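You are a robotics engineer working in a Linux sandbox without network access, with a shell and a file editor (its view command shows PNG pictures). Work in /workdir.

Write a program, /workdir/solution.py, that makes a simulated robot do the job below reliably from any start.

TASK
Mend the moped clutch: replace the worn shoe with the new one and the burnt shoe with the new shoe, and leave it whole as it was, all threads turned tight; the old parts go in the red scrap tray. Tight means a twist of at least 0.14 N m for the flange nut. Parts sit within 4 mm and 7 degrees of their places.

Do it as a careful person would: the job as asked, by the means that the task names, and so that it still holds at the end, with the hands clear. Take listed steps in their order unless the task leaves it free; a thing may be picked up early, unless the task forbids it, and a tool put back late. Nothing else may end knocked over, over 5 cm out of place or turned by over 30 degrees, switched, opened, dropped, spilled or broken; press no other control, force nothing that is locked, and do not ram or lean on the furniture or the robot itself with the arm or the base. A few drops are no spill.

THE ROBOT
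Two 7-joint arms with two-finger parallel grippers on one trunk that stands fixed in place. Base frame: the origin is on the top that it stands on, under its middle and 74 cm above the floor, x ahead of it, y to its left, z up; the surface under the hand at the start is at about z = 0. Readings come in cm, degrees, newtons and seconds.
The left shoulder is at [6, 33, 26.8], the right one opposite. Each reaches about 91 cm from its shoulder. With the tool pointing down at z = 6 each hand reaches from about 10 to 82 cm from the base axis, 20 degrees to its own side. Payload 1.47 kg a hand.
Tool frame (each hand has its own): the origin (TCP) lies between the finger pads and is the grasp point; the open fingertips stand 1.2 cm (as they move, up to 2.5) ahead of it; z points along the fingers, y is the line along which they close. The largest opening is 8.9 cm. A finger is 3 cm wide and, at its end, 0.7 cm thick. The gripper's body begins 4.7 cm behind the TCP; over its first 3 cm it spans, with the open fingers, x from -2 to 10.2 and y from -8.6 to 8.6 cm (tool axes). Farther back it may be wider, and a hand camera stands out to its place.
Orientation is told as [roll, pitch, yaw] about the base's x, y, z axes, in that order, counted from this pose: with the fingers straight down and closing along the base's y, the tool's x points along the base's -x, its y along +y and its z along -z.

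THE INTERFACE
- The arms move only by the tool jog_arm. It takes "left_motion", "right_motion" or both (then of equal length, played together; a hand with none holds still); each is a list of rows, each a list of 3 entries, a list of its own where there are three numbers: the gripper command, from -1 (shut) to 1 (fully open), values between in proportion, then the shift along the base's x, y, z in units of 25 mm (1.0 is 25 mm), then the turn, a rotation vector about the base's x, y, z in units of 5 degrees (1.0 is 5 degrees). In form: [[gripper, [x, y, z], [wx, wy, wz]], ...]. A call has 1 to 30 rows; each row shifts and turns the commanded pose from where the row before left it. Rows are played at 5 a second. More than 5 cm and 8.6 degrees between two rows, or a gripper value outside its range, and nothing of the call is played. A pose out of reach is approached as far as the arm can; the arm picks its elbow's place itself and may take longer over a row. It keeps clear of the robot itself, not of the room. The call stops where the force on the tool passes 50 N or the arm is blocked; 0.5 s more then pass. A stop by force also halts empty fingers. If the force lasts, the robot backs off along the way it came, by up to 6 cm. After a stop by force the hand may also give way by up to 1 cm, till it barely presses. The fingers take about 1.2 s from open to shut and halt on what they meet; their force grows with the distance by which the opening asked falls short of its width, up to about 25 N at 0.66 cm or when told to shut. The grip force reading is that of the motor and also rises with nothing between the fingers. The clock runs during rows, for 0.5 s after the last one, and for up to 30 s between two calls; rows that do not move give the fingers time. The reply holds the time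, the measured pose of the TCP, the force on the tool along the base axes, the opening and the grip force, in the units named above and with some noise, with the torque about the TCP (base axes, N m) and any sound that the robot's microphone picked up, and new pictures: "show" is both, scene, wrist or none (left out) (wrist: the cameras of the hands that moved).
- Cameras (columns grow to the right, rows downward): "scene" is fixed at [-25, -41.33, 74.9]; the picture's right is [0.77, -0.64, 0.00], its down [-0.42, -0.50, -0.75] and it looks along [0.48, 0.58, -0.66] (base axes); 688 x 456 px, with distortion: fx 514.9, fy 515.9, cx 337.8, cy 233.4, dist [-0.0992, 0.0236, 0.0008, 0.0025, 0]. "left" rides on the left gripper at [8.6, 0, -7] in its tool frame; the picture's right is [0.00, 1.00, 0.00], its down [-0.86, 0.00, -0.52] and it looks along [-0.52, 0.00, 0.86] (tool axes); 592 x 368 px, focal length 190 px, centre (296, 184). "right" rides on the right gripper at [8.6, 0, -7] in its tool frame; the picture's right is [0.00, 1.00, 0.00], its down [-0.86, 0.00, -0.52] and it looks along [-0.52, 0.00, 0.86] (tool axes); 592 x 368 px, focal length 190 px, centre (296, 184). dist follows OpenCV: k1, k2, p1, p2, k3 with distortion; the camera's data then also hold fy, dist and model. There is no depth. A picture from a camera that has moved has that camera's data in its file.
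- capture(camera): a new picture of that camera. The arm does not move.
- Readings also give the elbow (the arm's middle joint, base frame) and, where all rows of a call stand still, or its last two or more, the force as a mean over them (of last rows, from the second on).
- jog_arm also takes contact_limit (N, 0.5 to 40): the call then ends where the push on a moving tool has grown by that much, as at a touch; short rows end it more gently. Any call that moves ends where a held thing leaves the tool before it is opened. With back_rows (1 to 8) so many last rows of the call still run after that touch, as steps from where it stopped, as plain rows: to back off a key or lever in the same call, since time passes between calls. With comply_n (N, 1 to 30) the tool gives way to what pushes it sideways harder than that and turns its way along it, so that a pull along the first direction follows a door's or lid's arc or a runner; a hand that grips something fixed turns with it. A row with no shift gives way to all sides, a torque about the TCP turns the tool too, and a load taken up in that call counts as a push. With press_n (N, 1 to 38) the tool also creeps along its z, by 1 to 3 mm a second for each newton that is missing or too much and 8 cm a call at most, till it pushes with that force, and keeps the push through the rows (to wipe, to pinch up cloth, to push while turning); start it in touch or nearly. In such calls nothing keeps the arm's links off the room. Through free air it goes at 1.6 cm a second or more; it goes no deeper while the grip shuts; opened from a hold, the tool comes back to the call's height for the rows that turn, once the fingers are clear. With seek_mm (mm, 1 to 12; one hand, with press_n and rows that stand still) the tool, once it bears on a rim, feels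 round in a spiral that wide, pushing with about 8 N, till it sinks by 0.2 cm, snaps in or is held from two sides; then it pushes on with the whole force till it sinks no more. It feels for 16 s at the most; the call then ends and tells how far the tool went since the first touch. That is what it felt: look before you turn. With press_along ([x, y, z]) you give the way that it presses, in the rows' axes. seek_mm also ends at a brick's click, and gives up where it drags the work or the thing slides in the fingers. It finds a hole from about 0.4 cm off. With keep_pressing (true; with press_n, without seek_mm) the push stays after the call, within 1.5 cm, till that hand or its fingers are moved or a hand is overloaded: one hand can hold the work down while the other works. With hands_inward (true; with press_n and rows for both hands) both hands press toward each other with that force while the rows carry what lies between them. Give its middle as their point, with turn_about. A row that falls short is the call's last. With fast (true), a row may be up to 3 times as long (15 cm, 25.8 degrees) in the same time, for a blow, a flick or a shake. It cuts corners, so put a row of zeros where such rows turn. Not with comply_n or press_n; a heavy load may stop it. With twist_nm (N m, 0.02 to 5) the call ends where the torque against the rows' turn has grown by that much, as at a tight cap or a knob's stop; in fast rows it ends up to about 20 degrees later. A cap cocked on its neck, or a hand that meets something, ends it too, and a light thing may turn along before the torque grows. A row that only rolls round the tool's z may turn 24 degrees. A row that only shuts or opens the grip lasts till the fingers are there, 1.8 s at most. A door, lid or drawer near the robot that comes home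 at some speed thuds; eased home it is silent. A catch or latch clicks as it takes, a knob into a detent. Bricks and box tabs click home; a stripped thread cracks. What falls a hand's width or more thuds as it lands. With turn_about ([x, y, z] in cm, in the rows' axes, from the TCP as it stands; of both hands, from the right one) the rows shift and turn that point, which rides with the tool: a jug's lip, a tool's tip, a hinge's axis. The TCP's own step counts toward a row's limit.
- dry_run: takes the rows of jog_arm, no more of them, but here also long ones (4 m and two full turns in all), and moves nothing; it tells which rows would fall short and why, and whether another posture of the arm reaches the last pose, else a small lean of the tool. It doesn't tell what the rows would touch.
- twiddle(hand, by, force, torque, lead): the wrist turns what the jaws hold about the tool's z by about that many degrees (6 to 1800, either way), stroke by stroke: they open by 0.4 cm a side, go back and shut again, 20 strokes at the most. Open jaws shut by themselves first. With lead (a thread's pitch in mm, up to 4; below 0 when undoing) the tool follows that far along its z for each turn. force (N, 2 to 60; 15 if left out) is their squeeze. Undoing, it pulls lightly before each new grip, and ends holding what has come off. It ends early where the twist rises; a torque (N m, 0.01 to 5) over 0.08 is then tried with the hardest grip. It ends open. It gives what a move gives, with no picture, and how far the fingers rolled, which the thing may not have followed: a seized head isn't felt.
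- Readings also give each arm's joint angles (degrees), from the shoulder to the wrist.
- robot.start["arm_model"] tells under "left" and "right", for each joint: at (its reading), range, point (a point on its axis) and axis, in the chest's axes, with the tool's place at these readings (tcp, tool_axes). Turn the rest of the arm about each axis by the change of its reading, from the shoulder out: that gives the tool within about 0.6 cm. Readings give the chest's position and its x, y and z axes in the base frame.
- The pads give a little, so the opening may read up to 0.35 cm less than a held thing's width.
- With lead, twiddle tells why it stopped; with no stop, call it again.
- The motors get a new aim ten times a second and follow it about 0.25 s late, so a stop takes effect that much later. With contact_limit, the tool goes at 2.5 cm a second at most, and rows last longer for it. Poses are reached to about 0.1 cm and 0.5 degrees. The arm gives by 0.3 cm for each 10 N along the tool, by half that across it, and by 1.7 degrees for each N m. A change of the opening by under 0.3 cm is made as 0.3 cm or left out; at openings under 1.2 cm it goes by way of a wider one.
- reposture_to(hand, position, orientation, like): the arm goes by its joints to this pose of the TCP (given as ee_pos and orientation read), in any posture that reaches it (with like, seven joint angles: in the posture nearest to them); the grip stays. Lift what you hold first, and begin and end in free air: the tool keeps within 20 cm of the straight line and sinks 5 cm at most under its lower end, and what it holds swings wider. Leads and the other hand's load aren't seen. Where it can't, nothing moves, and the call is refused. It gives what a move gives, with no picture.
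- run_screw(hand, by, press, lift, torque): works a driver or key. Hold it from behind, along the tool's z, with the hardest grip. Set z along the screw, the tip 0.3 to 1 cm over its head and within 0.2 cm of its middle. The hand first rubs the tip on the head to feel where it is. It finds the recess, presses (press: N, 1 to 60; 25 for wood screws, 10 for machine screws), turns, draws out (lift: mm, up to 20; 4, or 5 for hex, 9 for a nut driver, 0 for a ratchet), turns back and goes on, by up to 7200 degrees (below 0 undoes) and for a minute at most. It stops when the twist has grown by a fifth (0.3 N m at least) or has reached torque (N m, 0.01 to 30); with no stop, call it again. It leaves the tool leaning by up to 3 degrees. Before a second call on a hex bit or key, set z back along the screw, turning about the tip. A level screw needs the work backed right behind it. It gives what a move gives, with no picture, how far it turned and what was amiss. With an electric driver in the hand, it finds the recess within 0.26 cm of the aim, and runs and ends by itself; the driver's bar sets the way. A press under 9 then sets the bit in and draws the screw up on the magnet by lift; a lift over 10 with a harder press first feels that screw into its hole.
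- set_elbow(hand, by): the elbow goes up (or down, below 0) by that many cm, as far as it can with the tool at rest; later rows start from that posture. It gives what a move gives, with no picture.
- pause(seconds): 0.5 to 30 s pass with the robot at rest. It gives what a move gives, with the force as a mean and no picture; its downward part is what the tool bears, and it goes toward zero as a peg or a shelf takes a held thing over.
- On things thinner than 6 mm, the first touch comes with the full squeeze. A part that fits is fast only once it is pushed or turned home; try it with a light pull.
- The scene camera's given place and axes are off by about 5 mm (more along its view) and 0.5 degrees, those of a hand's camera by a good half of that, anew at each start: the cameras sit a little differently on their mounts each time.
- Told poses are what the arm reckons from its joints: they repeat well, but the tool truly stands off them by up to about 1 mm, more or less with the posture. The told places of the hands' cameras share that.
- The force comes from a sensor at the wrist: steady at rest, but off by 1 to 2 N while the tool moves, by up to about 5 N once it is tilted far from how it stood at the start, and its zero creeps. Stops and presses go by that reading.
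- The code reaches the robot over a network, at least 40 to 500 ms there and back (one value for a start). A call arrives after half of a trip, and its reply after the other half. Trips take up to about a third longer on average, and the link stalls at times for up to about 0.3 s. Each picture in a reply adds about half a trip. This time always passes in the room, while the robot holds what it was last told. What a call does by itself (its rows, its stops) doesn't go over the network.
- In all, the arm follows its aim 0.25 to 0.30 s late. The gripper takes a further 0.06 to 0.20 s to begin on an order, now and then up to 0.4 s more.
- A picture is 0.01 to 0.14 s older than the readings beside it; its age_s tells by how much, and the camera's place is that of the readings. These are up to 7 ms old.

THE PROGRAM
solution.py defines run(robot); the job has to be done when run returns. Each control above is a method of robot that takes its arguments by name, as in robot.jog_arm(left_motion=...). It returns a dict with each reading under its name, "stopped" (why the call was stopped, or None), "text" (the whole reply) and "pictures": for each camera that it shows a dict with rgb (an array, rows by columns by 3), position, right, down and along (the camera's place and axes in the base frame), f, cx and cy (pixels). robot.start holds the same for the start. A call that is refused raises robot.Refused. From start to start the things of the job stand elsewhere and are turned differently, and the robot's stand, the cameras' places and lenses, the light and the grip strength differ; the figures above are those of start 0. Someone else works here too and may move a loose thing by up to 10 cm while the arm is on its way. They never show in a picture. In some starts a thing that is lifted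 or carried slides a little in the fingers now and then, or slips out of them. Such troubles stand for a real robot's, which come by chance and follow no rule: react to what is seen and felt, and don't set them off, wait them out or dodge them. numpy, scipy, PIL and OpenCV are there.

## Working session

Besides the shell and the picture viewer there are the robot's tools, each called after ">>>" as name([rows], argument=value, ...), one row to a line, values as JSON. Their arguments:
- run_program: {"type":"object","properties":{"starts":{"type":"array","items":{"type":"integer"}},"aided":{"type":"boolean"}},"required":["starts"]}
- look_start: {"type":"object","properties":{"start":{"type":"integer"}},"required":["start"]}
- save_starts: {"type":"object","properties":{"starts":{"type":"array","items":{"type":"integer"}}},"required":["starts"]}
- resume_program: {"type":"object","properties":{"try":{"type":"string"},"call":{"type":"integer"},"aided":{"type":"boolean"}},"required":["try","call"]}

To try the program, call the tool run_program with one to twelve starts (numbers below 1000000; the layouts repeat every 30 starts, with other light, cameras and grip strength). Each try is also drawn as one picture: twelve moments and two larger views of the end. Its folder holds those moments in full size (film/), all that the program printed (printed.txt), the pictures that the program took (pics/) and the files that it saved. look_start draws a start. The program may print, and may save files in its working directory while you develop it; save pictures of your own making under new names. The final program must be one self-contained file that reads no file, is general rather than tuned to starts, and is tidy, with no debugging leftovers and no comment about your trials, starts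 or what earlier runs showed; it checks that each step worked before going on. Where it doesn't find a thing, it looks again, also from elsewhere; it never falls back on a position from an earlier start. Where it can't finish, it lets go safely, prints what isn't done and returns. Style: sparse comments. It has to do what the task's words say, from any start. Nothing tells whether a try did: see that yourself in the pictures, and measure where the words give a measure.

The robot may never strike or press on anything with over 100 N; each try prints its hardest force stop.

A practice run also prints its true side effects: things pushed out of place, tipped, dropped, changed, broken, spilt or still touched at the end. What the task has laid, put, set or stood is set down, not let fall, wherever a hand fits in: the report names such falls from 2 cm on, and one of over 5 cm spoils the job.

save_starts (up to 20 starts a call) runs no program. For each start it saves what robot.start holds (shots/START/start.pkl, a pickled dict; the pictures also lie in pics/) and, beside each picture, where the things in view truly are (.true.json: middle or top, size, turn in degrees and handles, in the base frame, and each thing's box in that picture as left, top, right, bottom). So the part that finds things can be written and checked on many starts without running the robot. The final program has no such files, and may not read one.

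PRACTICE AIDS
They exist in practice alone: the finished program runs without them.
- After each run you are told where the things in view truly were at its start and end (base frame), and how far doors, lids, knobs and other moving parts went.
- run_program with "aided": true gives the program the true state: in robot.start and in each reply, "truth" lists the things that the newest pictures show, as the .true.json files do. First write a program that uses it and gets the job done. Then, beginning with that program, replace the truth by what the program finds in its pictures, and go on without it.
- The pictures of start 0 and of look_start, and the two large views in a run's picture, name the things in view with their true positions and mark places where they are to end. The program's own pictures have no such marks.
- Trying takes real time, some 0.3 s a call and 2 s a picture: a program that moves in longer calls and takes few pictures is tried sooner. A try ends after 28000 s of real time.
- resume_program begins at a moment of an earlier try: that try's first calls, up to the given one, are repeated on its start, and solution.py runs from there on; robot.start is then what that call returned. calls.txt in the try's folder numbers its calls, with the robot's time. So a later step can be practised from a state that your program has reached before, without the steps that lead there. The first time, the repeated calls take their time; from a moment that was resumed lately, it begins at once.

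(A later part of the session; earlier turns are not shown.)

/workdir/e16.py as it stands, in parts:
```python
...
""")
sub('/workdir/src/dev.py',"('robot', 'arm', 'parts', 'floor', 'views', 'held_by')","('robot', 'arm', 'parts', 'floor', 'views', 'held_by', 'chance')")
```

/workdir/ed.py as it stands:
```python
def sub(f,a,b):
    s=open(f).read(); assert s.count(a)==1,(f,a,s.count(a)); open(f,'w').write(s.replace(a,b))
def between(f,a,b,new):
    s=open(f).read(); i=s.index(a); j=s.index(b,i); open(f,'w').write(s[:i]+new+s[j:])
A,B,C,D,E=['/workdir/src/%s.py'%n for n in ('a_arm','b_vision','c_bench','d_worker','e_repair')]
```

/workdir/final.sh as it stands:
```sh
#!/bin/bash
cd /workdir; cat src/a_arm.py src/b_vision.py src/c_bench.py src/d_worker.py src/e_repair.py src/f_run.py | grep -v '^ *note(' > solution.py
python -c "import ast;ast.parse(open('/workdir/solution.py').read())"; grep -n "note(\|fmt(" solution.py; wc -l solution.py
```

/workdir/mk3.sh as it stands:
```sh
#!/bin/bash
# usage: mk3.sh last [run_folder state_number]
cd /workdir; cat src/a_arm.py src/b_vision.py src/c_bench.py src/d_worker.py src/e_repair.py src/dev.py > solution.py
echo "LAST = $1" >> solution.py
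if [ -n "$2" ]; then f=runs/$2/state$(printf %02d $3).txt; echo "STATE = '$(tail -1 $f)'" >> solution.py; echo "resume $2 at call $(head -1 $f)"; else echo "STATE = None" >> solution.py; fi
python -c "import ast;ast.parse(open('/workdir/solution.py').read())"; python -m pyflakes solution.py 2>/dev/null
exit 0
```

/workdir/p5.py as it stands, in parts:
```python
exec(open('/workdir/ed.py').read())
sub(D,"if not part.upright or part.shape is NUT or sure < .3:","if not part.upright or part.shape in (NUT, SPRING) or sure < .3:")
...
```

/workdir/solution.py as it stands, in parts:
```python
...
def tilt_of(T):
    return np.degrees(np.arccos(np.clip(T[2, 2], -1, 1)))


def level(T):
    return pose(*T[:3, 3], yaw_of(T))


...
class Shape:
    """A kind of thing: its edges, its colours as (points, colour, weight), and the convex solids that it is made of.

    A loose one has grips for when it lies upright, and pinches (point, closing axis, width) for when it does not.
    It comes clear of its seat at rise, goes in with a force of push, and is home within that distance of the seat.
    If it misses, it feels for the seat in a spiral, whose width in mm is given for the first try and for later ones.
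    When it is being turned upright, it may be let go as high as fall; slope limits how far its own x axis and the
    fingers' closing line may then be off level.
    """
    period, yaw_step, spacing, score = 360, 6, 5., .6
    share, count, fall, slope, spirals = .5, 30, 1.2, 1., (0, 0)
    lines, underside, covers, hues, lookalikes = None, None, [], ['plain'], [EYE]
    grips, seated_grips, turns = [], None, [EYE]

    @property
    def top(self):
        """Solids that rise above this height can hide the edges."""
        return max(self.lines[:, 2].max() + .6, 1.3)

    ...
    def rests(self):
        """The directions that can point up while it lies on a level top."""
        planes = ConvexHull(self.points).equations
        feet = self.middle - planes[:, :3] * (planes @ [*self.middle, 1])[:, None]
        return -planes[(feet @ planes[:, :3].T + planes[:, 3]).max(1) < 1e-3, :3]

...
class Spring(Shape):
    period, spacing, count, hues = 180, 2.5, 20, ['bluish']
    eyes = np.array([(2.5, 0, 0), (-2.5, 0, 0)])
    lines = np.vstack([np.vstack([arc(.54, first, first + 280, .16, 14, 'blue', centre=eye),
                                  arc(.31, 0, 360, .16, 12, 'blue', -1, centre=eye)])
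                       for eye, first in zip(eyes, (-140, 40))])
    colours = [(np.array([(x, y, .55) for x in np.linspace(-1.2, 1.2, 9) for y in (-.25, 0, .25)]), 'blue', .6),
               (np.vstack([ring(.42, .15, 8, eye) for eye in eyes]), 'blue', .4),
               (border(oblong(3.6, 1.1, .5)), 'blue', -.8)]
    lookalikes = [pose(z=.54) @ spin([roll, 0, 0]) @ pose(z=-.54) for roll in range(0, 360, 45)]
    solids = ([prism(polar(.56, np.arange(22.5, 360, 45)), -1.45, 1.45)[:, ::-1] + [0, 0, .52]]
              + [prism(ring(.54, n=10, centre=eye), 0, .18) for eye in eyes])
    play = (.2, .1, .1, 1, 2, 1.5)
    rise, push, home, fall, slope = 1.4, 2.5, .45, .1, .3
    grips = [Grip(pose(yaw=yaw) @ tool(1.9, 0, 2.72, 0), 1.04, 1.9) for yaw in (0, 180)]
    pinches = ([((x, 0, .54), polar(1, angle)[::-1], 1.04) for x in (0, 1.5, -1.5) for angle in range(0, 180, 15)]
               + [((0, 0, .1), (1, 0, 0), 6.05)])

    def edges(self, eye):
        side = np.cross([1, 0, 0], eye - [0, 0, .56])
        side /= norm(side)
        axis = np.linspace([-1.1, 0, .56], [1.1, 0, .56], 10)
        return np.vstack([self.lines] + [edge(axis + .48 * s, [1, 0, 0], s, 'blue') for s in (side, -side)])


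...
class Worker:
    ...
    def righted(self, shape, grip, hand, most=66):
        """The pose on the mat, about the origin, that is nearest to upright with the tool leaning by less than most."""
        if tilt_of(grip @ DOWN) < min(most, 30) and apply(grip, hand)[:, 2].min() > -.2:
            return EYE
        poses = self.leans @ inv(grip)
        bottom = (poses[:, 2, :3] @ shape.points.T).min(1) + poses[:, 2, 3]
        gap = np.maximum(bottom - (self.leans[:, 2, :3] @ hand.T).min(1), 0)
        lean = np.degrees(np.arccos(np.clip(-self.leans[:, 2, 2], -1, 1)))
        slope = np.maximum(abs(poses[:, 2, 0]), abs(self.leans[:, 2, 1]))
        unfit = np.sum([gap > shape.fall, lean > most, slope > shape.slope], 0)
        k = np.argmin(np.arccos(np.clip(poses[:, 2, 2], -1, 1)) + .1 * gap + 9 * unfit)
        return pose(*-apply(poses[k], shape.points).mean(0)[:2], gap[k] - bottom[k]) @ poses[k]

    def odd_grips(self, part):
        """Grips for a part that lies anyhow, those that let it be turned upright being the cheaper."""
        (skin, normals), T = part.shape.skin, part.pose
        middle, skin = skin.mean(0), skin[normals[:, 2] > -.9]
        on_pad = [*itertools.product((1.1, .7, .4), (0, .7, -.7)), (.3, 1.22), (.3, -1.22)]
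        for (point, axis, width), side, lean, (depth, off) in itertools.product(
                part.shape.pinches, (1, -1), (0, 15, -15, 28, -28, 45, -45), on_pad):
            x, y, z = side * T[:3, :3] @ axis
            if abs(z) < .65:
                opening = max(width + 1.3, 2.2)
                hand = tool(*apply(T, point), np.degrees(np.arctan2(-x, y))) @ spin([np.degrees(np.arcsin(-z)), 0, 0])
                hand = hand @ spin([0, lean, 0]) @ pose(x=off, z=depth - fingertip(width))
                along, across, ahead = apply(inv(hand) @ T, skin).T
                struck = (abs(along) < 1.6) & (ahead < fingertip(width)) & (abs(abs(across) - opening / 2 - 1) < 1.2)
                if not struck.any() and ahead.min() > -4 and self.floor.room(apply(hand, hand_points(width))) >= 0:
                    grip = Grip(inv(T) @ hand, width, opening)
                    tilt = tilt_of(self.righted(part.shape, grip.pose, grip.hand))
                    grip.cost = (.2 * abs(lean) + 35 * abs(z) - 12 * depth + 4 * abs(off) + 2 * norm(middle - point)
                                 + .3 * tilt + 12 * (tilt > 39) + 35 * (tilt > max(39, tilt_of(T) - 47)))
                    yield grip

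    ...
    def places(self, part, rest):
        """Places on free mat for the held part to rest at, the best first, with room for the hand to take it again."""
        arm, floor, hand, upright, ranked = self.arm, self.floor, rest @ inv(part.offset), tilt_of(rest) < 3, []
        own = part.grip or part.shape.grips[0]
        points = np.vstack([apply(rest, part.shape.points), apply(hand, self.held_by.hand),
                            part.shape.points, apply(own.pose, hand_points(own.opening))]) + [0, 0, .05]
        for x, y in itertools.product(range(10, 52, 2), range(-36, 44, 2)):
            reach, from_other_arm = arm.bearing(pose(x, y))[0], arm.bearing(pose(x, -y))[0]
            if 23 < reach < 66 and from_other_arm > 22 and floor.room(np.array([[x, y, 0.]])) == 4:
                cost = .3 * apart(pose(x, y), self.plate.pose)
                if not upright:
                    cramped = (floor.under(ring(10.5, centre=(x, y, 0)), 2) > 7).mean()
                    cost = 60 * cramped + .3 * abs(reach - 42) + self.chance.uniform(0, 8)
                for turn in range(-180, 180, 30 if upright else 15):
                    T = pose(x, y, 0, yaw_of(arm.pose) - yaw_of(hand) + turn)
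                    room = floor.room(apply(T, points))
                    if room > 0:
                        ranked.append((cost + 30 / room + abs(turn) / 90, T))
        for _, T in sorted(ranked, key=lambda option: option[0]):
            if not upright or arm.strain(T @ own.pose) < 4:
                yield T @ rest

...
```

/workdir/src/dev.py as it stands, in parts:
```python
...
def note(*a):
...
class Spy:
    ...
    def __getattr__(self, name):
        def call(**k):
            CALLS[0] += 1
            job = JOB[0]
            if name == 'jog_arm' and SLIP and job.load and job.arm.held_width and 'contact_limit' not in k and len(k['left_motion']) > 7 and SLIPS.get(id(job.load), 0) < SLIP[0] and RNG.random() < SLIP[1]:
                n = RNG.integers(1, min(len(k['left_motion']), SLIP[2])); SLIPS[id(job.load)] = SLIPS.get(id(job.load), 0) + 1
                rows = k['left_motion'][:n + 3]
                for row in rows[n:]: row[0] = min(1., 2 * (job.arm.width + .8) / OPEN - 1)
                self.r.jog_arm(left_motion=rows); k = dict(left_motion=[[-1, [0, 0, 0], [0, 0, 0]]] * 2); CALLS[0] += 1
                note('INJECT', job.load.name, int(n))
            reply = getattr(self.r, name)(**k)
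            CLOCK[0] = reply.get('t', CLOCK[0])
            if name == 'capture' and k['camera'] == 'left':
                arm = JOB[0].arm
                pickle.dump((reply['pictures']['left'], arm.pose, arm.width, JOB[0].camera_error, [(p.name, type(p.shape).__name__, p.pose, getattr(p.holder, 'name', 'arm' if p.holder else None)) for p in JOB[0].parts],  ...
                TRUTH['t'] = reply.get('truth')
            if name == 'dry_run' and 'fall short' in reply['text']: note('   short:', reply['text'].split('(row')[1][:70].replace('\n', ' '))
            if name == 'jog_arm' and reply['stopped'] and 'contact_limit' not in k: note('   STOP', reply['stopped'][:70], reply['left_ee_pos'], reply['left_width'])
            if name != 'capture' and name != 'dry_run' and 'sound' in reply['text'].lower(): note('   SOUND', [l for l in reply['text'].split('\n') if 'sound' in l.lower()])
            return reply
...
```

>>> resume_program(try="044_start132", call=670, aided=true)

```text
start 132: the program ran to its end; ended at 1240 s after 0 calls; force stops 1, the hardest at 50 N; side effects: pressed on engine case with the arm or base; picture: runs/045_start132/film.png
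truly, at the start (base frame, cm): new shoe middle [15.1, 19.5, 1.4], turned -56.0 degrees; new shoe middle [37.9, 1.8, 1.4], turned 130.0 degrees; blue shoe spring middle [24.7, 0.7, 5.9], turned 175.0 degrees; blue shoe spring middle [24.3, -4.7, 5.9], turned 175.0 degrees; clutch bell middle [24.5, -2.0, 6.1], turned -90.0 degrees; flange nut middle [24.5, -2.0, 9.3], turned -90.0 degrees; worn shoe middle [26.4, -2.2, 4.9], turned -90.0 degrees; burnt shoe middle [22.6, -1.8, 4.9], turned 90.0 degrees; red scrap tray top [25.5, -21.5, 0.4], turned -90.0 degrees; clutch leaflet middle [55.9, -2.9, 13.3], turned -89.0 degrees; red scrap tray middle [25.5, -21.5, 1.3], turned -90.0 degrees; long head nut middle [31.0, 35.6, 2.1], turned -90.0 degrees; red plug cap middle [36.4, 38.8, 3.4], turned -90.0 degrees; thick washer middle [25.8, 35.6, 2.1], turned -90.0 degrees; long head nut middle [31.0, 40.0, 2.1], turned -90.0 degrees; hollow dowel middle [20.6, 35.6, 1.6], turned -90.0 degrees
truly, at the end (base frame, cm): new shoe middle [14.3, 22.6, 1.4], turned -58.0 degrees; new shoe middle [38.6, 8.8, 1.4], turned 134.0 degrees; blue shoe spring middle [24.7, 0.7, 5.9], turned 175.0 degrees; clutch bell middle [24.5, -2.0, 6.1], turned -89.0 degrees; flange nut middle [25.2, 14.6, 0.7], turned -170.0 degrees; worn shoe middle [26.4, -2.2, 4.9], turned -90.0 degrees; burnt shoe middle [22.6, -1.8, 4.9], turned 90.0 degrees; red scrap tray top [25.5, -21.5, 0.4], turned -90.0 degrees; hollow dowel middle [20.6, 35.6, 1.6], turned -90.0 degrees; thick washer middle [25.8, 35.6, 2.1], turned -90.0 degrees; hollow dowel middle [20.6, 40.0, 1.6], turned -90.0 degrees; long head nut middle [31.0, 35.6, 2.1], turned -90.0 degrees; thick washer middle [25.8, 40.0, 2.1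], turned -90.0 degrees; red scrap tray middle [25.5, -21.5, 1.3], turned -90.0 degrees; long head nut middle [31.0, 40.0, 2.1], turned -90.0 degrees; hollow dowel middle [20.6, 44.4, 1.6], turned -90.0 degrees
None [12.05, 9.84, 18.94] [0.0, 0.0, -125.1] [26.2, -63.3, 41.0, 158.8, 36.5, 79.9, 95.0] [-17.41, 40.72, 43.5]
t: 1240.0
left_ee_pos: [12.05, 9.84, 18.94]
left_orientation: [0.0, 0.0, -125.1]
left_wrist_force: [-0.4, 0.1, 0.5]
left_moment: [-0.02, -0.04, -0.01]
left_width: 8.88
left_gripper_force: 0.1
left_joint angles: [26.2, -63.3, 41.0, 158.8, 36.5, 79.9, 95.0]
left_elbow: [-17.41, 40.72, 43.5]
right_ee_pos: [37.99, -37.97, 36.05]
right_orientation: [0.2, -0.1, 179.9]
right_wrist_force: [-1.1, 0.4, -0.3]
right_moment: [-0.05, -0.15, 0.01]
right_width: 8.88
right_gripper_force: 0.0
right_joint angles: [-3.9, -29.5, -3.4, 122.6, -1.9, 86.9, -6.7]
right_elbow: [-3.9, -32.59, 54.91]
chest position: [0.0
```

```bash
cd /workdir && ./final.sh; grep -E -i "force|blocked" runs/03[2-9]*/log.txt runs/04[0-3]*/log.txt | grep -v "left the tool" | cut -c1-230 | head -30
```

```text
1769 solution.py
runs/032_start22/log.txt:[569 953]    STOP stopped in row 7 (left hand): the arm was blocked (forearm on somethin [25.37, 14.41, 23.74] 8.87
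runs/032_start22/log.txt:[569 953] MISHAP Mishap('the arm was stopped (stopped in row 7 (left hand): the arm was blocked (forearm on something outside); the commanded pose is now the measured one)')
runs/032_start22/log.txt:[572 955]    STOP stopped in row 2 (left hand): the arm was blocked (forearm on somethin [25.32, 14.35, 23.71] 6.03
runs/032_start22/log.txt:[572 955] MISHAP Mishap('the arm was stopped (stopped in row 2 (left hand): the arm was blocked (forearm on something outside); the commanded pose is now the measured one)')
runs/032_start22/log.txt:[575 957]    STOP stopped in row 2 (left hand): the arm was blocked (forearm on somethin [25.28, 14.34, 23.68] 3.19
runs/032_start22/log.txt:[575 957] MISHAP Mishap('the arm was stopped (stopped in row 2 (left hand): the arm was blocked (forearm on something outside); the commanded pose is now the measured one)')
runs/032_start22/log.txt:[575 957] FAILED Mishap('the arm was stopped (stopped in row 2 (left hand): the arm was blocked (forearm on something outside); the commanded pose is now the measured one)') [('persist', 1597), ('fetch', 1
runs/032_start22/log.txt:[575 957] RESULT nut Mishap('the arm was stopped (stopped in row 2 (left hand): the arm was blocked (forearm on something outside); the commanded pose is now the measured one)')
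runs/032_start22/log.txt:[579 960]    STOP stopped in row 2 (left hand): the arm was blocked (forearm on somethin [25.23, 14.32, 23.66] 5.19
runs/032_start22/log.txt:[579 960] GIVEN UP Mishap('the arm was stopped (stopped in row 2 (left hand): the arm was blocked (forearm on something outside); the commanded pose is now the measured one)')
runs/032_start25/log.txt:[833 1530]    STOP stopped in row 23 (left hand): the arm was blocked (arm near the other [17.48, -15.94, 18.94] 8.85
runs/032_start25/log.txt:[833 1530] MISHAP Mishap('the arm was stopped (stopped in row 23 (left hand): the arm was blocked (arm near the other arm); the commanded pose is now the measured one)')
runs/040_start0/log.txt:[118 352]    STOP stopped in row 10 (left hand): the force on the tool passed its limit  [18.15, -7.76, 5.35] 2.53
runs/040_start0/log.txt:[118 352] MISHAP Mishap('the arm was stopped (stopped in row 10 (left hand): the force on the tool passed its limit at 68 N (the readings are from after the stop); the commanded pose is now the measured one
runs/041_start14/log.txt:[249 555]    sought 0.05 (34.44 -0.85 6.18 y40.1 t1.2,0.1) t: 554.7 | left_ee_pos: [34.44, -0.85, 6.18] | left_orientation: [1.0, -0.7, 40.1] | left_wrist_force: [0.2, 0.0, 0.7] | left_mean force: [0.45, -
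runs/041_start23/log.txt:[93 336]    sought -0.18 (29.53 3.04 12.09 y-120.2 t-0.4,0.0) t: 335.9 | left_ee_pos: [29.53, 3.04, 12.09] | left_orientation: [0.2, -0.4, -120.2] | left_wrist_force: [0.8, -0.6, 0.7] | left_mean force: [0
runs/041_start23/log.txt:[131 414]    sought -0.13 (29.53 3.04 12.15 y-120.0 t0.2,-0.1) t: 413.5 | left_ee_pos: [29.53, 3.04, 12.15] | left_orientation: [0.0, 0.2, -120.0] | left_wrist_force: [1.3, 0.3, 0.4] | left_mean force: [0.
runs/041_start23/log.txt:[305 782]    sought 0.0 (34.49 -0.77 6.17 y41.6 t0.2,0.5) t: 782.1 | left_ee_pos: [34.49, -0.77, 6.17] | left_orientation: [0.5, 0.2, 41.6] | left_wrist_force: [0.1, 1.0, 0.4] | left_mean force: [-0.95, 0.
runs/041_start3/log.txt:[91 294]    sought -0.01 (14.61 2.94 12.13 y179.4 t0.4,0.2) t: 294.5 | left_ee_pos: [14.61, 2.94, 12.13] | left_orientation: [-0.4, -0.2, 179.4] | left_wrist_force: [1.1, -0.6, 0.0] | left_mean force: [0.8,
runs/041_start3/log.txt:[110 328]    sought -0.07 (14.64 2.96 12.13 y179.8 t0.1,-0.0) t: 328.0 | left_ee_pos: [14.64, 2.96, 12.13] | left_orientation: [-0.1, 0.0, 179.8] | left_wrist_force: [0.4, -0.1, 0.2] | left_mean force: [-0.
runs/041_start3/log.txt:[134 366]    sought -0.04 (14.56 2.95 12.16 y179.5 t-0.3,0.0) t: 366.4 | left_ee_pos: [14.56, 2.95, 12.16] | left_orientation: [0.3, 0.0, 179.5] | left_wrist_force: [0.7, -0.2, 0.0] | left_mean force: [-0.2
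runs/041_start3/log.txt:[262 619]    sought 0.01 (19.56 -1.05 6.25 y38.2 t-0.1,1.1) t: 618.9 | left_ee_pos: [19.56, -1.05, 6.25] | left_orientation: [0.6, 0.9, 38.2] | left_wrist_force: [0.2, -6.0, -3.2] | left_mean force: [0.69, 
runs/041_start3/log.txt:[309 703]    sought 1.32 (19.55 -0.87 7.47 y40.9 t0.3,0.9) t: 703.3 | left_ee_pos: [19.55, -0.87, 7.47] | left_orientation: [0.8, 0.5, 40.9] | left_wrist_force: [2.1, -0.9, -0.3] | left_mean force: [2.11, -
runs/041_start3/log.txt:[318 716]    STOP stopped in row 2 (left hand): the force on the tool passed its limit a [19.45, -0.89, 6.33] 3.04
runs/041_start3/log.txt:[318 716]    sought 0.23 (19.45 -0.89 6.33 y41.9 t1.6,-3.6) t: 716.1 | left_ee_pos: [19.45, -0.89, 6.33] | left_orientation: [-1.2, -3.8, 42.0] | left_wrist_force: [0.7, -0.1, -2.3] | left_mean force: [1.06
runs/041_start5/log.txt:[127 363]    sought -0.19 (24.49 3.04 12.16 y-119.8 t-0.2,-0.1) t: 362.7 | left_ee_pos: [24.49, 3.04, 12.16] | left_orientation: [0.2, -0.1, -119.8] | left_wrist_force: [0.4, -0.7, 0.7] | left_mean force: [
runs/041_start5/log.txt:[281 650]    sought -0.0 (29.36 -0.90 6.19 y39.2 t0.3,-1.0) t: 650.5 | left_ee_pos: [29.36, -0.9, 6.19] | left_orientation: [-0.4, -0.9, 39.2] | left_wrist_force: [-0.3, 1.0, 0.5] | left_mean force: [-0.92,
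runs/042_start0/log.txt:[404 806]    reposture [ 79.  78.   0. 144.   0.  93.  75.] [ 155.   53. -100.  134.   54.   95.    3.] stopped (left hand): the force on the tool passed its limit at 66 N (the readings are from after the s
```

```bash
cd /workdir && grep -n "" runs/042_start0/log.txt | awk -F'[][ ]' '$2>=385 && $2<=412' | cut -c1-260; grep -h "reposture" runs/04[0-3]*/log.txt runs/039*/log.txt | wc -l; cat runs/045_start132/printed.txt | head -20; ls runs/045_start132 runs/045_start132/film
```

```text
294:[390 785] gripped spring 1.04 -0.02 [-0.3  0.   0. ]
295:[391 785]    path 30 4 5 6 6 6 6 6 6 6 6 6 6 6 6 6 6 6 6 6 6 6 6 6 6 6 8 9 10 10 10
296:[392 792]    at (12.36 0.54 10.18 y175.7 t-0.1,0.0) [ 175.   79. -104.  148.   72.   88.   22.]
297:[393 792] refit clutch ok n125 0.99 d[ 0.04 -0.01  0.  ] r[ 0.   0.  -0.1]
298:[393 792] held spring ok n44 0.86 d[-0.07 -0.08 -0.1 ] r[-0.2 -1.1 -0.9]
299:[394 794] insert spring (12.42 0.40 7.97 y175.0 t-0.1,-1.3) (12.45 0.41 9.38 y175.2 t0.3,-1.1)
300:[395 796]    down 0.18 (12.43 0.41 8.15 y175.2 t0.3,-1.1) [-0.2  0.1  0.3] [-0.02 -0.03  0.  ]
301:[398 799]    path 4 
302:[399 801]    at (12.41 0.47 15.71 y175.8 t-0.1,-0.3) [ 174.   80. -114.  144.   65.   95.   22.]
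303:[400 802]    reposture [155.  80. -91. 144.  52.  95.  33.] [ 174.   79. -114.  144.   65.   94.   22.] None
304:[401 802]    reposture [150.  79. -85. 144.  48.  94.  35.] [ 174.   78. -114.  144.   64.   94.   23.] None
305:[402 804]    reposture [143.  78. -76. 144.  43.  94.  40.] [ 174.   78. -114.  144.   64.   93.   23.] None
306:[403 804]    reposture [127.  78. -57. 144.  32.  93.  49.] [ 175.   78. -113.  144.   64.   93.   23.] None
307:[404 806]    reposture [ 79.  78.   0. 144.   0.  93.  75.] [ 155.   53. -100.  134.   54.   95.    3.] stopped (left hand): the force on the tool passed its limit at 66 N (the readings are from after the stop); the commanded pose is now the measured one
308:[405 806]    path 5 
309:[406 808]    at (14.35 2.95 15.98 y150.7 t0.1,0.2) [ 175.   74. -116.  148.   60.   90.   -5.]
310:[409 812]    reposture [ 147.   80. -110.  132.   43.  112.  -10.] [ 169.   69. -133.  130.   45.  105.  -50.] None
311:[410 812]    reposture [ 150.   69. -106.  130.   36.  105.  -40.] [ 168.   70. -133.  130.   46.  106.  -50.] None
312:[411 813]    reposture [ 145.   70. -100.  130.   34.  106.  -38.] [ 168.   70. -133.  130.   46.  106.  -50.] None
313:[412 814]    reposture [137.  70. -89. 130.  30. 106. -33.] [ 168.   70. -133.  130.   46.  106.  -50.] None
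651
None [12.05, 9.84, 18.94] [0.0, 0.0, -125.1] [26.2, -63.3, 41.0, 158.8, 36.5, 79.9, 95.0] [-17.41, 40.72, 43.5]
t: 1240.0
left_ee_pos: [12.05, 9.84, 18.94]
left_orientation: [0.0, 0.0, -125.1]
left_wrist_force: [-0.4, 0.1, 0.5]
left_moment: [-0.02, -0.04, -0.01]
left_width: 8.88
left_gripper_force: 0.1
left_joint angles: [26.2, -63.3, 41.0, 158.8, 36.5, 79.9, 95.0]
left_elbow: [-17.41, 40.72, 43.5]
right_ee_pos: [37.99, -37.97, 36.05]
right_orientation: [0.2, -0.1, 179.9]
right_wrist_force: [-1.1, 0.4, -0.3]
right_moment: [-0.05, -0.15, 0.01]
right_width: 8.88
right_gripper_force: 0.0
right_joint angles: [-3.9, -29.5, -3.4, 122.6, -1.9, 86.9, -6.7]
right_elbow: [-3.9, -32.59, 54.91]
chest position: [0.0
runs/045_start132:
calls.txt
film
film.png
printed.txt
solution.py

runs/045_start132/film:
00_0s.png
01_25s.png
02_50s.png
03_225s.png
04_283s.png
05_354s.png
06_440s.png
07_546s.png
08_682s.png
09_847s.png
10_1045s.png
11_1240s.png
```

View /workdir/runs/044_start132/film/10_2194s.png

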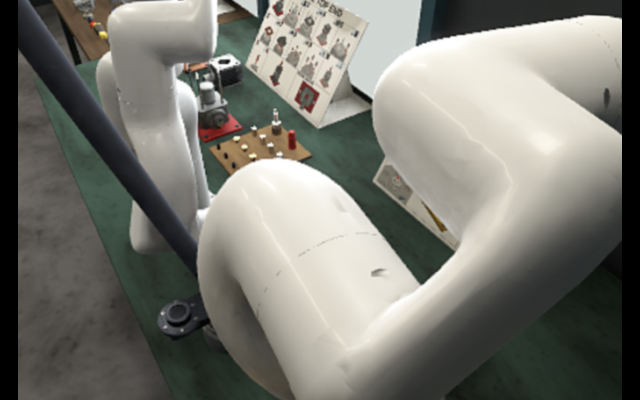

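```bash
cd /workdir && cat > /tmp/p.py <<'EOF'
exec(open('/workdir/ed.py').read())
sub(D,'''        k = np.argmin(np.arccos(np.clip(poses[:, 2, 2], -1, 1)) + .1 * gap + 9 * unfit)
''','''        tilt = np.arccos(np.clip(poses[:, 2, 2], -1, 1))
        if shape.rolls:
            from_rest = np.arccos(np.clip(poses[:, 2, :3] @ shape.rests.T, -1, 1))
            tilt = np.arccos(shape.rests[from_rest.argmin(1), 2].clip(-1, 1)) + 1.5 * from_rest.min(1)
        k = np.argmin(tilt + .1 * gap + 9 * unfit)
''')
sub(D,"max(39, tilt_of(T) - 47)","max(39, tilt_of(T) - 40)")
sub(D,"ranked.append((cost + 30 / room + abs(turn) / 90, T))","ranked.append((cost + 30 / room + (abs(turn) / 90 if upright else self.chance.uniform(0, 4)), T))")
sub(B,"share, count, fall, slope, spirals = .5, 30, 1.2, 1., (0, 0)","share, count, fall, slope, rolls, spirals = .5, 30, 1.2, 1., False, (0, 0)")
sub(B,"rise, push, home, fall, slope = 1.4, 2.5, .45, .1, .3","rise, push, home, fall, slope, rolls = 1.4, 2.5, .45, .1, .3, True")
sub(B,"fingers' closing line may then be off level.","fingers' closing line may then be off level. One that rolls is turned from one resting face to the next.")
sub('/workdir/src/dev.py',"            if name == 'jog_arm' and reply['stopped'] and","            if name not in ('capture', 'dry_run') and 'passed its limit' in (reply['stopped'] or ''): note('   FORCE', name, reply['stopped'][:110], reply['left_ee_pos'], reply['left_orientation'], reply['left_joint angles'], [(f.name, f.lineno) for f in traceback.extract_stack()][-8:])\n            if name == 'jog_arm' and reply['stopped'] and")
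EOF
python /tmp/p.py; ./mk3.sh 99; cat xdrill.py >> solution.py; echo "UPTO, DRILL, TUMBLE, REAL = 4, ['spring'], 1., 1900" >> solution.py
```

```text
(no output)
```

>>> run_program(starts=[132,2,8,4,9,131], aided=true)

```text
start 132: the program ran to its end; ended at 2225 s after 1229 calls; force stops 0; side effects: none; picture: runs/046_start132/film.png
truly, at the start (base frame, cm): new shoe middle [15.1, 19.5, 1.4], turned -56.0 degrees; new shoe middle [37.9, 1.8, 1.4], turned 130.0 degrees; blue shoe spring middle [24.7, 0.7, 5.9], turned 175.0 degrees; blue shoe spring middle [24.3, -4.7, 5.9], turned 175.0 degrees; clutch bell middle [24.5, -2.0, 6.1], turned -90.0 degrees; flange nut middle [24.5, -2.0, 9.3], turned -90.0 degrees; worn shoe middle [26.4, -2.2, 4.9], turned -90.0 degrees; burnt shoe middle [22.6, -1.8, 4.9], turned 90.0 degrees; red scrap tray top [25.5, -21.5, 0.4], turned -90.0 degrees; clutch leaflet middle [55.9, -2.9, 13.3], turned -89.0 degrees; red scrap tray middle [25.5, -21.5, 1.3], turned -90.0 degrees; long head nut middle [31.0, 35.6, 2.1], turned -90.0 degrees; red plug cap middle [36.4, 38.8, 3.4], turned -90.0 degrees; thick washer middle [25.8, 35.6, 2.1], turned -90.0 degrees; long head nut middle [31.0, 40.0, 2.1], turned -90.0 degrees; hollow dowel middle [20.6, 35.6, 1.6], turned -90.0 degrees
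truly, at the end (base frame, cm): new shoe middle [15.1, 20.1, 1.4], turned -58.0 degrees; new shoe middle [37.9, 1.8, 1.4], turned 130.0 degrees; blue shoe spring middle [14.0, 8.0, 0.5], turned 19.0 degrees; blue shoe spring middle [24.2, -4.6, 5.9], turned 175.0 degrees; clutch bell middle [36.1, 19.9, 2.5], turned -91.0 degrees; flange nut middle [28.0, 11.8, 0.7], turned -126.0 degrees; worn shoe middle [26.4, -2.1, 4.9], turned -90.0 degrees; burnt shoe middle [22.5, -1.8, 4.9], turned 89.0 degrees; red scrap tray top [25.5, -21.5, 0.4], turned -90.0 degrees; hollow dowel middle [20.6, 35.6, 1.6], turned -90.0 degrees; thick washer middle [25.8, 35.6, 2.1], turned -90.0 degrees; red scrap tray middle [25.5, -21.5, 1.3], turned -90.0 degrees; long head nut middle [31.0, 35.6, 2.1], turned -90.0 degrees; hollow dowel middle [20.6, 40.0, 1.6], turned -90.0 degrees; thick washer middle [25.8, 40.0, 2.1], turned -90.0 degrees; long head nut middle [31.0, 40.0, 2.1], turned -90.0 degrees

start 2: the program ran to its end; ended at 2993 s after 1610 calls; force stops 0; side effects: none; picture: runs/046_start2/film.png
truly, at the start (base frame, cm): new shoe middle [30.5, 12.8, 1.4], turned -3.0 degrees; new shoe middle [32.7, -0.1, 1.4], turned 47.0 degrees; blue shoe spring middle [19.7, 5.7, 5.9], turned 175.0 degrees; clutch bell middle [19.5, 3.0, 6.1], turned -90.0 degrees; flange nut middle [19.5, 3.0, 9.3], turned -90.0 degrees; worn shoe middle [21.4, 2.8, 4.9], turned -90.0 degrees; burnt shoe middle [17.6, 3.2, 4.9], turned 90.0 degrees; red scrap tray top [20.5, -16.5, 0.4], turned -90.0 degrees; clutch leaflet middle [51.1, 3.1, 13.3], turned -93.0 degrees; red plug cap middle [31.4, 43.8, 3.4], turned -90.0 degrees; red scrap tray middle [20.5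, -16.5, 1.3], turned -90.0 degrees; long head nut middle [26.0, 40.6, 2.1], turned -90.0 degrees; long head nut middle [26.0, 45.0, 2.1], turned -90.0 degrees; new spark plug middle [31.4, 51.6, 4.7], turned -90.0 degrees; long head nut middle [26.0, 49.4, 2.1], turned -90.0 degrees; wooden peg board middle [23.8, 47.2, 1.2], turned -90.0 degrees
truly, at the end (base frame, cm): new shoe middle [30.5, 12.8, 1.4], turned -3.0 degrees; new shoe middle [32.7, -0.1, 1.4], turned 47.0 degrees; blue shoe spring middle [38.0, -24.0, 0.5], turned -9.0 degrees; blue shoe spring middle [19.2, 0.4, 5.9], turned 175.0 degrees; clutch bell middle [42.1, 34.0, 2.5], turned -90.0 degrees; flange nut middle [28.0, 24.0, 0.7], turned -89.0 degrees; worn shoe middle [21.4, 2.9, 4.9], turned -90.0 degrees; burnt shoe middle [17.5, 3.2, 4.9], turned 89.0 degrees; red scrap tray top [20.5, -16.5, 0.4], turned -90.0 degrees; red scrap tray middle [20.5, -16.5, 1.3], turned -90.0 degrees; clutch leaflet middle [51.7, 3.1, 13.3], turned -92.0 degrees

start 8: the program ran to its end; ended at 2094 s after 1044 calls; force stops 0; side effects: none; picture: runs/046_start8/film.png
truly, at the start (base frame, cm): new shoe middle [13.1, 16.8, 1.4], turned -123.0 degrees; new shoe middle [29.5, 15.7, 1.4], turned -57.0 degrees; blue shoe spring middle [29.7, -4.3, 5.9], turned 175.0 degrees; clutch bell middle [29.5, -7.0, 6.1], turned -90.0 degrees; flange nut middle [29.5, -7.0, 9.3], turned -90.0 degrees; worn shoe middle [31.4, -7.2, 4.9], turned -90.0 degrees; burnt shoe middle [27.6, -6.8, 4.9], turned 90.0 degrees; red scrap tray top [30.5, -26.5, 0.4], turned -90.0 degrees; red plug cap middle [41.4, 33.8, 3.4], turned -90.0 degrees; long head nut middle [36.0, 30.6, 2.1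], turned -90.0 degrees; clutch leaflet middle [60.9, -8.3, 13.3], turned -88.0 degrees; thick washer middle [30.8, 30.6, 2.1], turned -90.0 degrees; red scrap tray middle [30.5, -26.5, 1.3], turned -90.0 degrees; long head nut middle [36.0, 35.0, 2.1], turned -90.0 degrees; thick washer middle [30.8, 35.0, 2.1], turned -90.0 degrees; hollow dowel middle [25.6, 30.6, 1.6], turned -90.0 degrees
truly, at the end (base frame, cm): new shoe middle [21.3, 18.1, 1.4], turned -123.0 degrees; new shoe middle [29.5, 15.7, 1.4], turned -57.0 degrees; blue shoe spring middle [42.0, -8.1, 0.5], turned -95.0 degrees; blue shoe spring middle [29.3, -9.7, 5.9], turned 175.0 degrees; clutch bell middle [42.0, 14.1, 2.5], turned -90.0 degrees; flange nut middle [16.0, -4.0, 0.7], turned -120.0 degrees; worn shoe middle [31.4, -7.2, 4.9], turned -90.0 degrees; burnt shoe middle [27.6, -6.8, 4.9], turned 90.0 degrees; red scrap tray top [30.5, -26.5, 0.4], turned -90.0 degrees; clutch leaflet middle [60.9, -8.3, 13.3], turned -88.0 degrees; red scrap tray middle [30.5, -26.5, 1.3], turned -90.0 degrees; red plug cap middle [41.4, 33.8, 3.4], turned -90.0 degrees; hollow dowel middle [25.6, 30.6, 1.6], turned -90.0 degrees

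start 4: the program ran to its end; ended at 2051 s after 1105 calls; force stops 0; side effects: none; picture: runs/046_start4/film.png
truly, at the start (base frame, cm): new shoe middle [34.9, 8.2, 1.4], turned -37.0 degrees; new shoe middle [16.3, 25.6, 1.4], turned -87.0 degrees; blue shoe spring middle [24.7, 10.7, 5.9], turned 175.0 degrees; blue shoe spring middle [24.3, 5.3, 5.9], turned 175.0 degrees; clutch bell middle [24.5, 8.0, 6.1], turned -90.0 degrees; flange nut middle [24.5, 8.0, 9.3], turned -90.0 degrees; worn shoe middle [26.4, 7.8, 4.9], turned -90.0 degrees; burnt shoe middle [22.5, 8.2, 4.9], turned 90.0 degrees; red scrap tray top [25.5, -11.5, 0.4], turned -90.0 degrees; clutch leaflet middle [55.4, -1.2, 13.3], turned -89.0 degrees; red scrap tray middle [25.5, -11.5, 1.3], turned -90.0 degrees; red plug cap middle [36.4, 48.8, 3.4], turned -90.0 degrees; long head nut middle [31.0, 45.6, 2.1], turned -90.0 degrees; thick washer middle [25.8, 45.6, 2.1], turned -90.0 degrees; long head nut middle [31.0, 50.0, 2.1], turned -90.0 degrees; hollow dowel middle [20.6, 45.6, 1.6], turned -90.0 degrees
truly, at the end (base frame, cm): new shoe middle [34.9, 8.2, 1.4], turned -37.0 degrees; new shoe middle [16.3, 25.6, 1.4], turned -87.0 degrees; blue shoe spring middle [12.0, 10.0, 0.5], turned -53.0 degrees; blue shoe spring middle [24.2, 5.4, 5.9], turned 175.0 degrees; clutch bell middle [38.1, 28.0, 2.5], turned -90.0 degrees; flange nut middle [28.0, 22.0, 0.7], turned -89.0 degrees; worn shoe middle [26.4, 7.9, 4.9], turned -90.0 degrees; burnt shoe middle [22.5, 8.2, 4.9], turned 90.0 degrees; red scrap tray top [25.5, -11.7, 0.4], turned -91.0 degrees; red scrap tray middle [25.5, -11.7, 1.3], turned -91.0 degrees; hollow dowel middle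 [20.6, 45.6, 1.6], turned -90.0 degrees; thick washer middle [25.8, 45.6, 2.1], turned -90.0 degrees; long head nut middle [31.0, 45.6, 2.1], turned -90.0 degrees; hollow dowel middle [20.6, 50.0, 1.6], turned -90.0 degrees; thick washer middle [25.8, 50.0, 2.1], turned -90.0 degrees; clutch leaflet middle [55.4, -1.2, 13.3], turned -89.0 degrees

start 9: the program ran to its end; ended at 2255 s after 1129 calls; force stops 0; side effects: none; picture: runs/046_start9/film.png
truly, at the start (base frame, cm): new shoe middle [38.4, 9.4, 1.4], turned 171.0 degrees; new shoe middle [9.8, 17.0, 1.4], turned -138.0 degrees; blue shoe spring middle [24.7, 10.7, 5.9], turned 175.0 degrees; blue shoe spring middle [24.3, 5.3, 5.9], turned 175.0 degrees; clutch bell middle [24.5, 8.0, 6.1], turned -90.0 degrees; flange nut middle [24.5, 8.0, 9.3], turned -90.0 degrees; worn shoe middle [26.4, 7.8, 4.9], turned -90.0 degrees; burnt shoe middle [22.5, 8.2, 4.9], turned 90.0 degrees; red scrap tray top [25.5, -11.5, 0.4], turned -90.0 degrees; clutch leaflet middle [56.1, -0.6, 13.3], turned -94.0 degrees; long head nut middle [31.0, 45.6, 2.1], turned -90.0 degrees; red plug cap middle [36.4, 48.8, 3.4], turned -90.0 degrees; thick washer middle [25.8, 45.6, 2.1], turned -90.0 degrees; long head nut middle [31.0, 50.0, 2.1], turned -90.0 degrees; hollow dowel middle [20.6, 45.6, 1.6], turned -90.0 degrees; thick washer middle [25.8, 50.0, 2.1], turned -90.0 degrees
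truly, at the end (base frame, cm): new shoe middle [38.4, 9.4, 1.4], turned 171.0 degrees; new shoe middle [9.6, 17.5, 1.4], turned -138.0 degrees; blue shoe spring middle [30.1, 32.0, 0.5], turned -120.0 degrees; blue shoe spring middle [24.3, 5.3, 5.9], turned 175.0 degrees; clutch bell middle [40.0, 25.6, 2.5], turned -90.0 degrees; flange nut middle [28.0, 21.9, 0.7], turned -89.0 degrees; worn shoe middle [26.4, 7.9, 4.9], turned -90.0 degrees; burnt shoe middle [22.5, 8.2, 4.9], turned 90.0 degrees; red scrap tray top [25.5, -11.5, 0.4], turned -90.0 degrees; long head nut middle [31.0, 45.6, 2.1], turned -90.0 degrees; thick washer middle [25.8, 45.6, 2.1], turned -90.0 degrees; red plug cap middle [36.4, 48.8, 3.4], turned -90.0 degrees; hollow dowel middle [20.6, 45.6, 1.6], turned -90.0 degrees; long head nut middle [31.0, 50.0, 2.1], turned -90.0 degrees; thick washer middle [25.8, 50.0, 2.1], turned -90.0 degrees; hollow dowel middle [20.6, 50.0, 1.6], turned -90.0 degrees

start 131: the program ran to its end; ended at 2216 s after 1065 calls; force stops 0; side effects: none; picture: runs/046_start131/film.png
truly, at the start (base frame, cm): new shoe middle [12.2, 8.5, 1.4], turned 8.0 degrees; new shoe middle [34.4, 17.1, 1.4], turned 73.0 degrees; blue shoe spring middle [29.3, -9.7, 5.9], turned 175.0 degrees; clutch bell middle [29.5, -7.0, 6.1], turned -90.0 degrees; flange nut middle [29.5, -7.0, 9.3], turned -90.0 degrees; worn shoe middle [31.4, -7.2, 4.9], turned -90.0 degrees; burnt shoe middle [27.6, -6.8, 4.9], turned 90.0 degrees; red scrap tray top [30.5, -26.5, 0.4], turned -90.0 degrees; red scrap tray middle [30.5, -26.5, 1.3], turned -90.0 degrees; clutch leaflet middle [55.8, 3.7, 13.3], turned -87.0 degrees; thick washer middle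 [30.8, 30.6, 2.1], turned -90.0 degrees; long head nut middle [36.0, 30.6, 2.1], turned -90.0 degrees
truly, at the end (base frame, cm): new shoe middle [12.2, 8.5, 1.4], turned 8.0 degrees; new shoe middle [34.5, 17.2, 1.4], turned 73.0 degrees; blue shoe spring middle [22.6, 4.2, 0.5], turned 26.0 degrees; blue shoe spring middle [29.3, -9.7, 5.9], turned 175.0 degrees; clutch bell middle [13.9, -10.1, 2.5], turned -90.0 degrees; flange nut middle [36.0, 5.9, 0.7], turned -90.0 degrees; worn shoe middle [31.4, -7.2, 4.9], turned -90.0 degrees; burnt shoe middle [27.6, -6.8, 4.9], turned 90.0 degrees; red scrap tray top [30.5, -26.5, 0.4], turned -90.0 degrees; hollow dowel middle [25.6, 30.6, 1.6], turned -90.0 degrees; thick washer middle [30.8, 30.6, 2.1], turned -90.0 degrees; long head nut middle [36.0, 30.6, 2.1], turned -90.0 degrees; clutch leaflet middle [55.8, 3.7, 13.3], turned -87.0 degrees; hollow dowel middle [25.6, 35.0, 1.6], turned -90.0 degrees; thick washer middle [30.8, 35.0, 2.1], turned -90.0 degrees; red scrap tray middle [30.5, -26.5, 1.3], turned -90.0 degrees
```

```bash
cd /workdir && ./final.sh; grep -E "RESULT|FORCE|MISHAP|FAILED|GIVEN|calibrated|STOP" runs/046*/log.txt | sed 's#runs/046_##; s#/log.txt##' | cut -c1-170
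```

```text
1773 solution.py
start131:[36 57] calibrated 4 ok n1165 0.91 d[ 0. -0.  0.] r[ 0.  0. -0.] [-0.46 -0.09  0.34] [ 0.03 -0.13 -0.04]
start131:[79 298]    STOP stopped in row 6 (left hand): the held thing left the tool; the comman [24.86, 3.97, 6.17] 0.0
start131:[156 438]    STOP stopped in row 17 (left hand): the held thing left the tool; the comma [34.33, 4.67, 6.23] 3.13
start131:[450 987] RESULT spring (135, 0.9) ok ([25.9, 6.1, 0.5], -179.0, 0) 616
start131:[674 1446]    STOP stopped in row 3 (left hand): the held thing left the tool; the comman [23.07, 13.55, 7.84] 4.76
start131:[873 1839] RESULT spring (135, 0.9) ok ([26.2, 8.1, 0.5], 53.0, 0) 827
start131:[1023 2143]    STOP stopped in row 11 (left hand): the held thing left the tool; the comma [24.08, 4.94, 6.01] 0.0
start131:[1065 2215] RESULT spring (135, 0.9) ok ([22.6, 4.2, 0.5], 26.0, 0) 353
start132:[36 50] calibrated 4 ok n1219 0.93 d[-0.  0.  0.] r[0. 0. 0.] [-0.04  0.35  0.31] [-0.04 -0.03 -0.09]
start132:[275 632]    STOP stopped in row 11 (left hand): the held thing left the tool; the comma [30.44, 8.5, 5.72] 3.01
start132:[463 958] RESULT spring (135, 0.9) ok ([13.9, 8.1, 0.5], 16.0, 0) 530
start132:[573 1158]    STOP stopped in row 2 (left hand): the held thing left the tool; the comman [42.39, 31.16, 3.47] 0.0
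start132:[668 1312] RESULT spring (135, 0.9) ok ([14.1, 8.0, 0.5], 37.0, 0) 334
start132:[871 1652] RESULT spring (180, 1.0) ok ([13.9, 8.0, 0.5], -161.0, 0) 318
start132:[921 1746] RESULT spring (0, 0.0) ok ([14.0, 8.0, 0.5], -148.0, 0) 72
start132:[979 1850] RESULT spring (0, 0.0) ok ([36.0, -8.0, 0.5], 166.0, 0) 82
start132:[1108 2042]    STOP stopped in row 13 (left hand): the held thing left the tool; the comma [11.49, 8.91, 6.08] 1.04
start132:[1229 2225] RESULT spring (135, 0.9) ok ([14.0, 8.0, 0.5], 19.0, 0) 358
start2:[36 49] calibrated 4 ok n1214 0.94 d[ 0. -0.  0.] r[0. 0. 0.] [ 0.11 -0.19 -0.21] [ 0.1  -0.22 -0.15]
start2:[136 384] RESULT spring (0, 0.0) ok ([35.9, -24.0, 0.5], 54.0, 0) 70
start2:[229 553] RESULT spring (0, 0.0) ok ([34.1, 22.1, 0.5], -144.0, 0) 147
start2:[286 660] RESULT spring (0, 0.0) ok ([38.1, -24.1, 0.5], -14.0, 0) 85
start2:[485 1006] RESULT spring (90, 0.5) ok ([38.1, -24.1, 0.5], 1.0, 0) 323
start2:[539 1109] RESULT spring (0, 0.0) ok ([35.8, -24.1, 0.5], -130.0, 0) 80
start2:[587 1192]    STOP stopped in row 2 (left hand): the held thing left the tool; the comman [32.35, -7.83, 3.05] 0.0
start2:[785 1520] RESULT spring (135, 0.9) ok ([38.1, -24.0, 0.5], 2.0, 0) 388
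start2:[1237 2348] MISHAP Mishap('the spring does not come to lie upright')
start2:[1610 2992] RESULT spring (135, 0.9) ok ([38.0, -24.0, 0.5], -9.0, 0) 1447
start4:[36 47] calibrated 4 ok n1213 0.93 d[-0. -0.  0.] r[0. 0. 0.] [-0.38 -0.02  0.21] [0.3  0.12 0.02]
start4:[142 398] RESULT spring (0, 0.0) ok ([12.0, 10.1, 0.5], 140.0, 0) 84
start4:[382 825] RESULT spring (155, 1.6) ok ([12.0, 9.9, 0.5], 124.0, 0) 409
start4:[695 1366] RESULT spring (135, 0.9) ok ([11.9, 9.9, 0.5], -145.0, 0) 521
start4:[838 1615] RESULT spring (135, 0.9) ok ([11.9, 9.9, 0.5], -65.0, 0) 227
start4:[1105 2051] RESULT spring (180, 1.0) ok ([12.0, 10.0, 0.5], -53.0, 0) 414
start8:[31 51] calibrated 4 ok n1193 0.94 d[-0.  0.  0.] r[0. 0. 0.] [ 0.25  0.2  -0.33] [ 0.38  0.22 -0.08]
start8:[244 626]    STOP stopped in row 22 (left hand): the held thing left the tool; the comma [30.58, 5.66, 6.61] 0.0
start8:[280 685] RESULT spring (180, 1.0) ok ([28.5, 3.5, 0.5], 87.0, 0) 373
start8:[505 1089] RESULT spring (135, 0.9) ok ([42.0, -9.9, 0.5], 73.0, 0) 382
start8:[633 1315] RESULT spring (90, 0.5) ok ([42.0, -10.0, 0.5], -119.0, 0) 200
start8:[758 1554] RESULT spring (90, 0.5) ok ([42.0, -10.0, 0.5], 64.0, 0) 211
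start8:[827 1678] RESULT spring (0, 0.0) ok ([42.0, -8.0, 0.5], -97.0, 0) 95
start8:[878 1776] RESULT spring (0, 0.0) ok ([42.0, -7.9, 0.5], -115.0, 0) 76
start8:[939 1885] RESULT spring (0, 0.0) ok ([42.0, -7.9, 0.5], 82.0, 0) 88
start8:[987 1986] RESULT spring (0, 0.0) ok ([16.1, -12.0, 0.5], 145.0, 0) 82
start8:[1044 2093] RESULT spring (0, 0.0) ok ([42.0, -8.1, 0.5], -95.0, 0) 86
start9:[32 51] calibrated 4 ok n1202 0.95 d[-0.  0.  0.] r[0. 0. 0.] [ 0.24 -0.06 -0.13] [ 0.2  -0.22 -0.14]
start9:[137 400] RESULT spring (0, 0.0) ok ([30.0, 33.9, 0.5], -149.0, 0) 74
start9:[345 778] RESULT spring (180, 1.0) ok ([13.9, 7.9, 0.5], -127.0, 0) 357
start9:[539 1132] RESULT spring (135, 0.9) ok ([13.9, 7.9, 0.5], -126.0, 0) 328
start9:[780 1582] RESULT spring (180, 1.0) ok ([14.1, 7.9, 0.5], -131.0, 0) 427
start9:[981 1970] RESULT spring (135, 0.9) ok ([14.0, 7.9, 0.5], 51.0, 0) 360
start9:[1129 2254] RESULT spring (90, 0.5) ok ([30.1, 32.0, 0.5], -120.0, 0) 258
```

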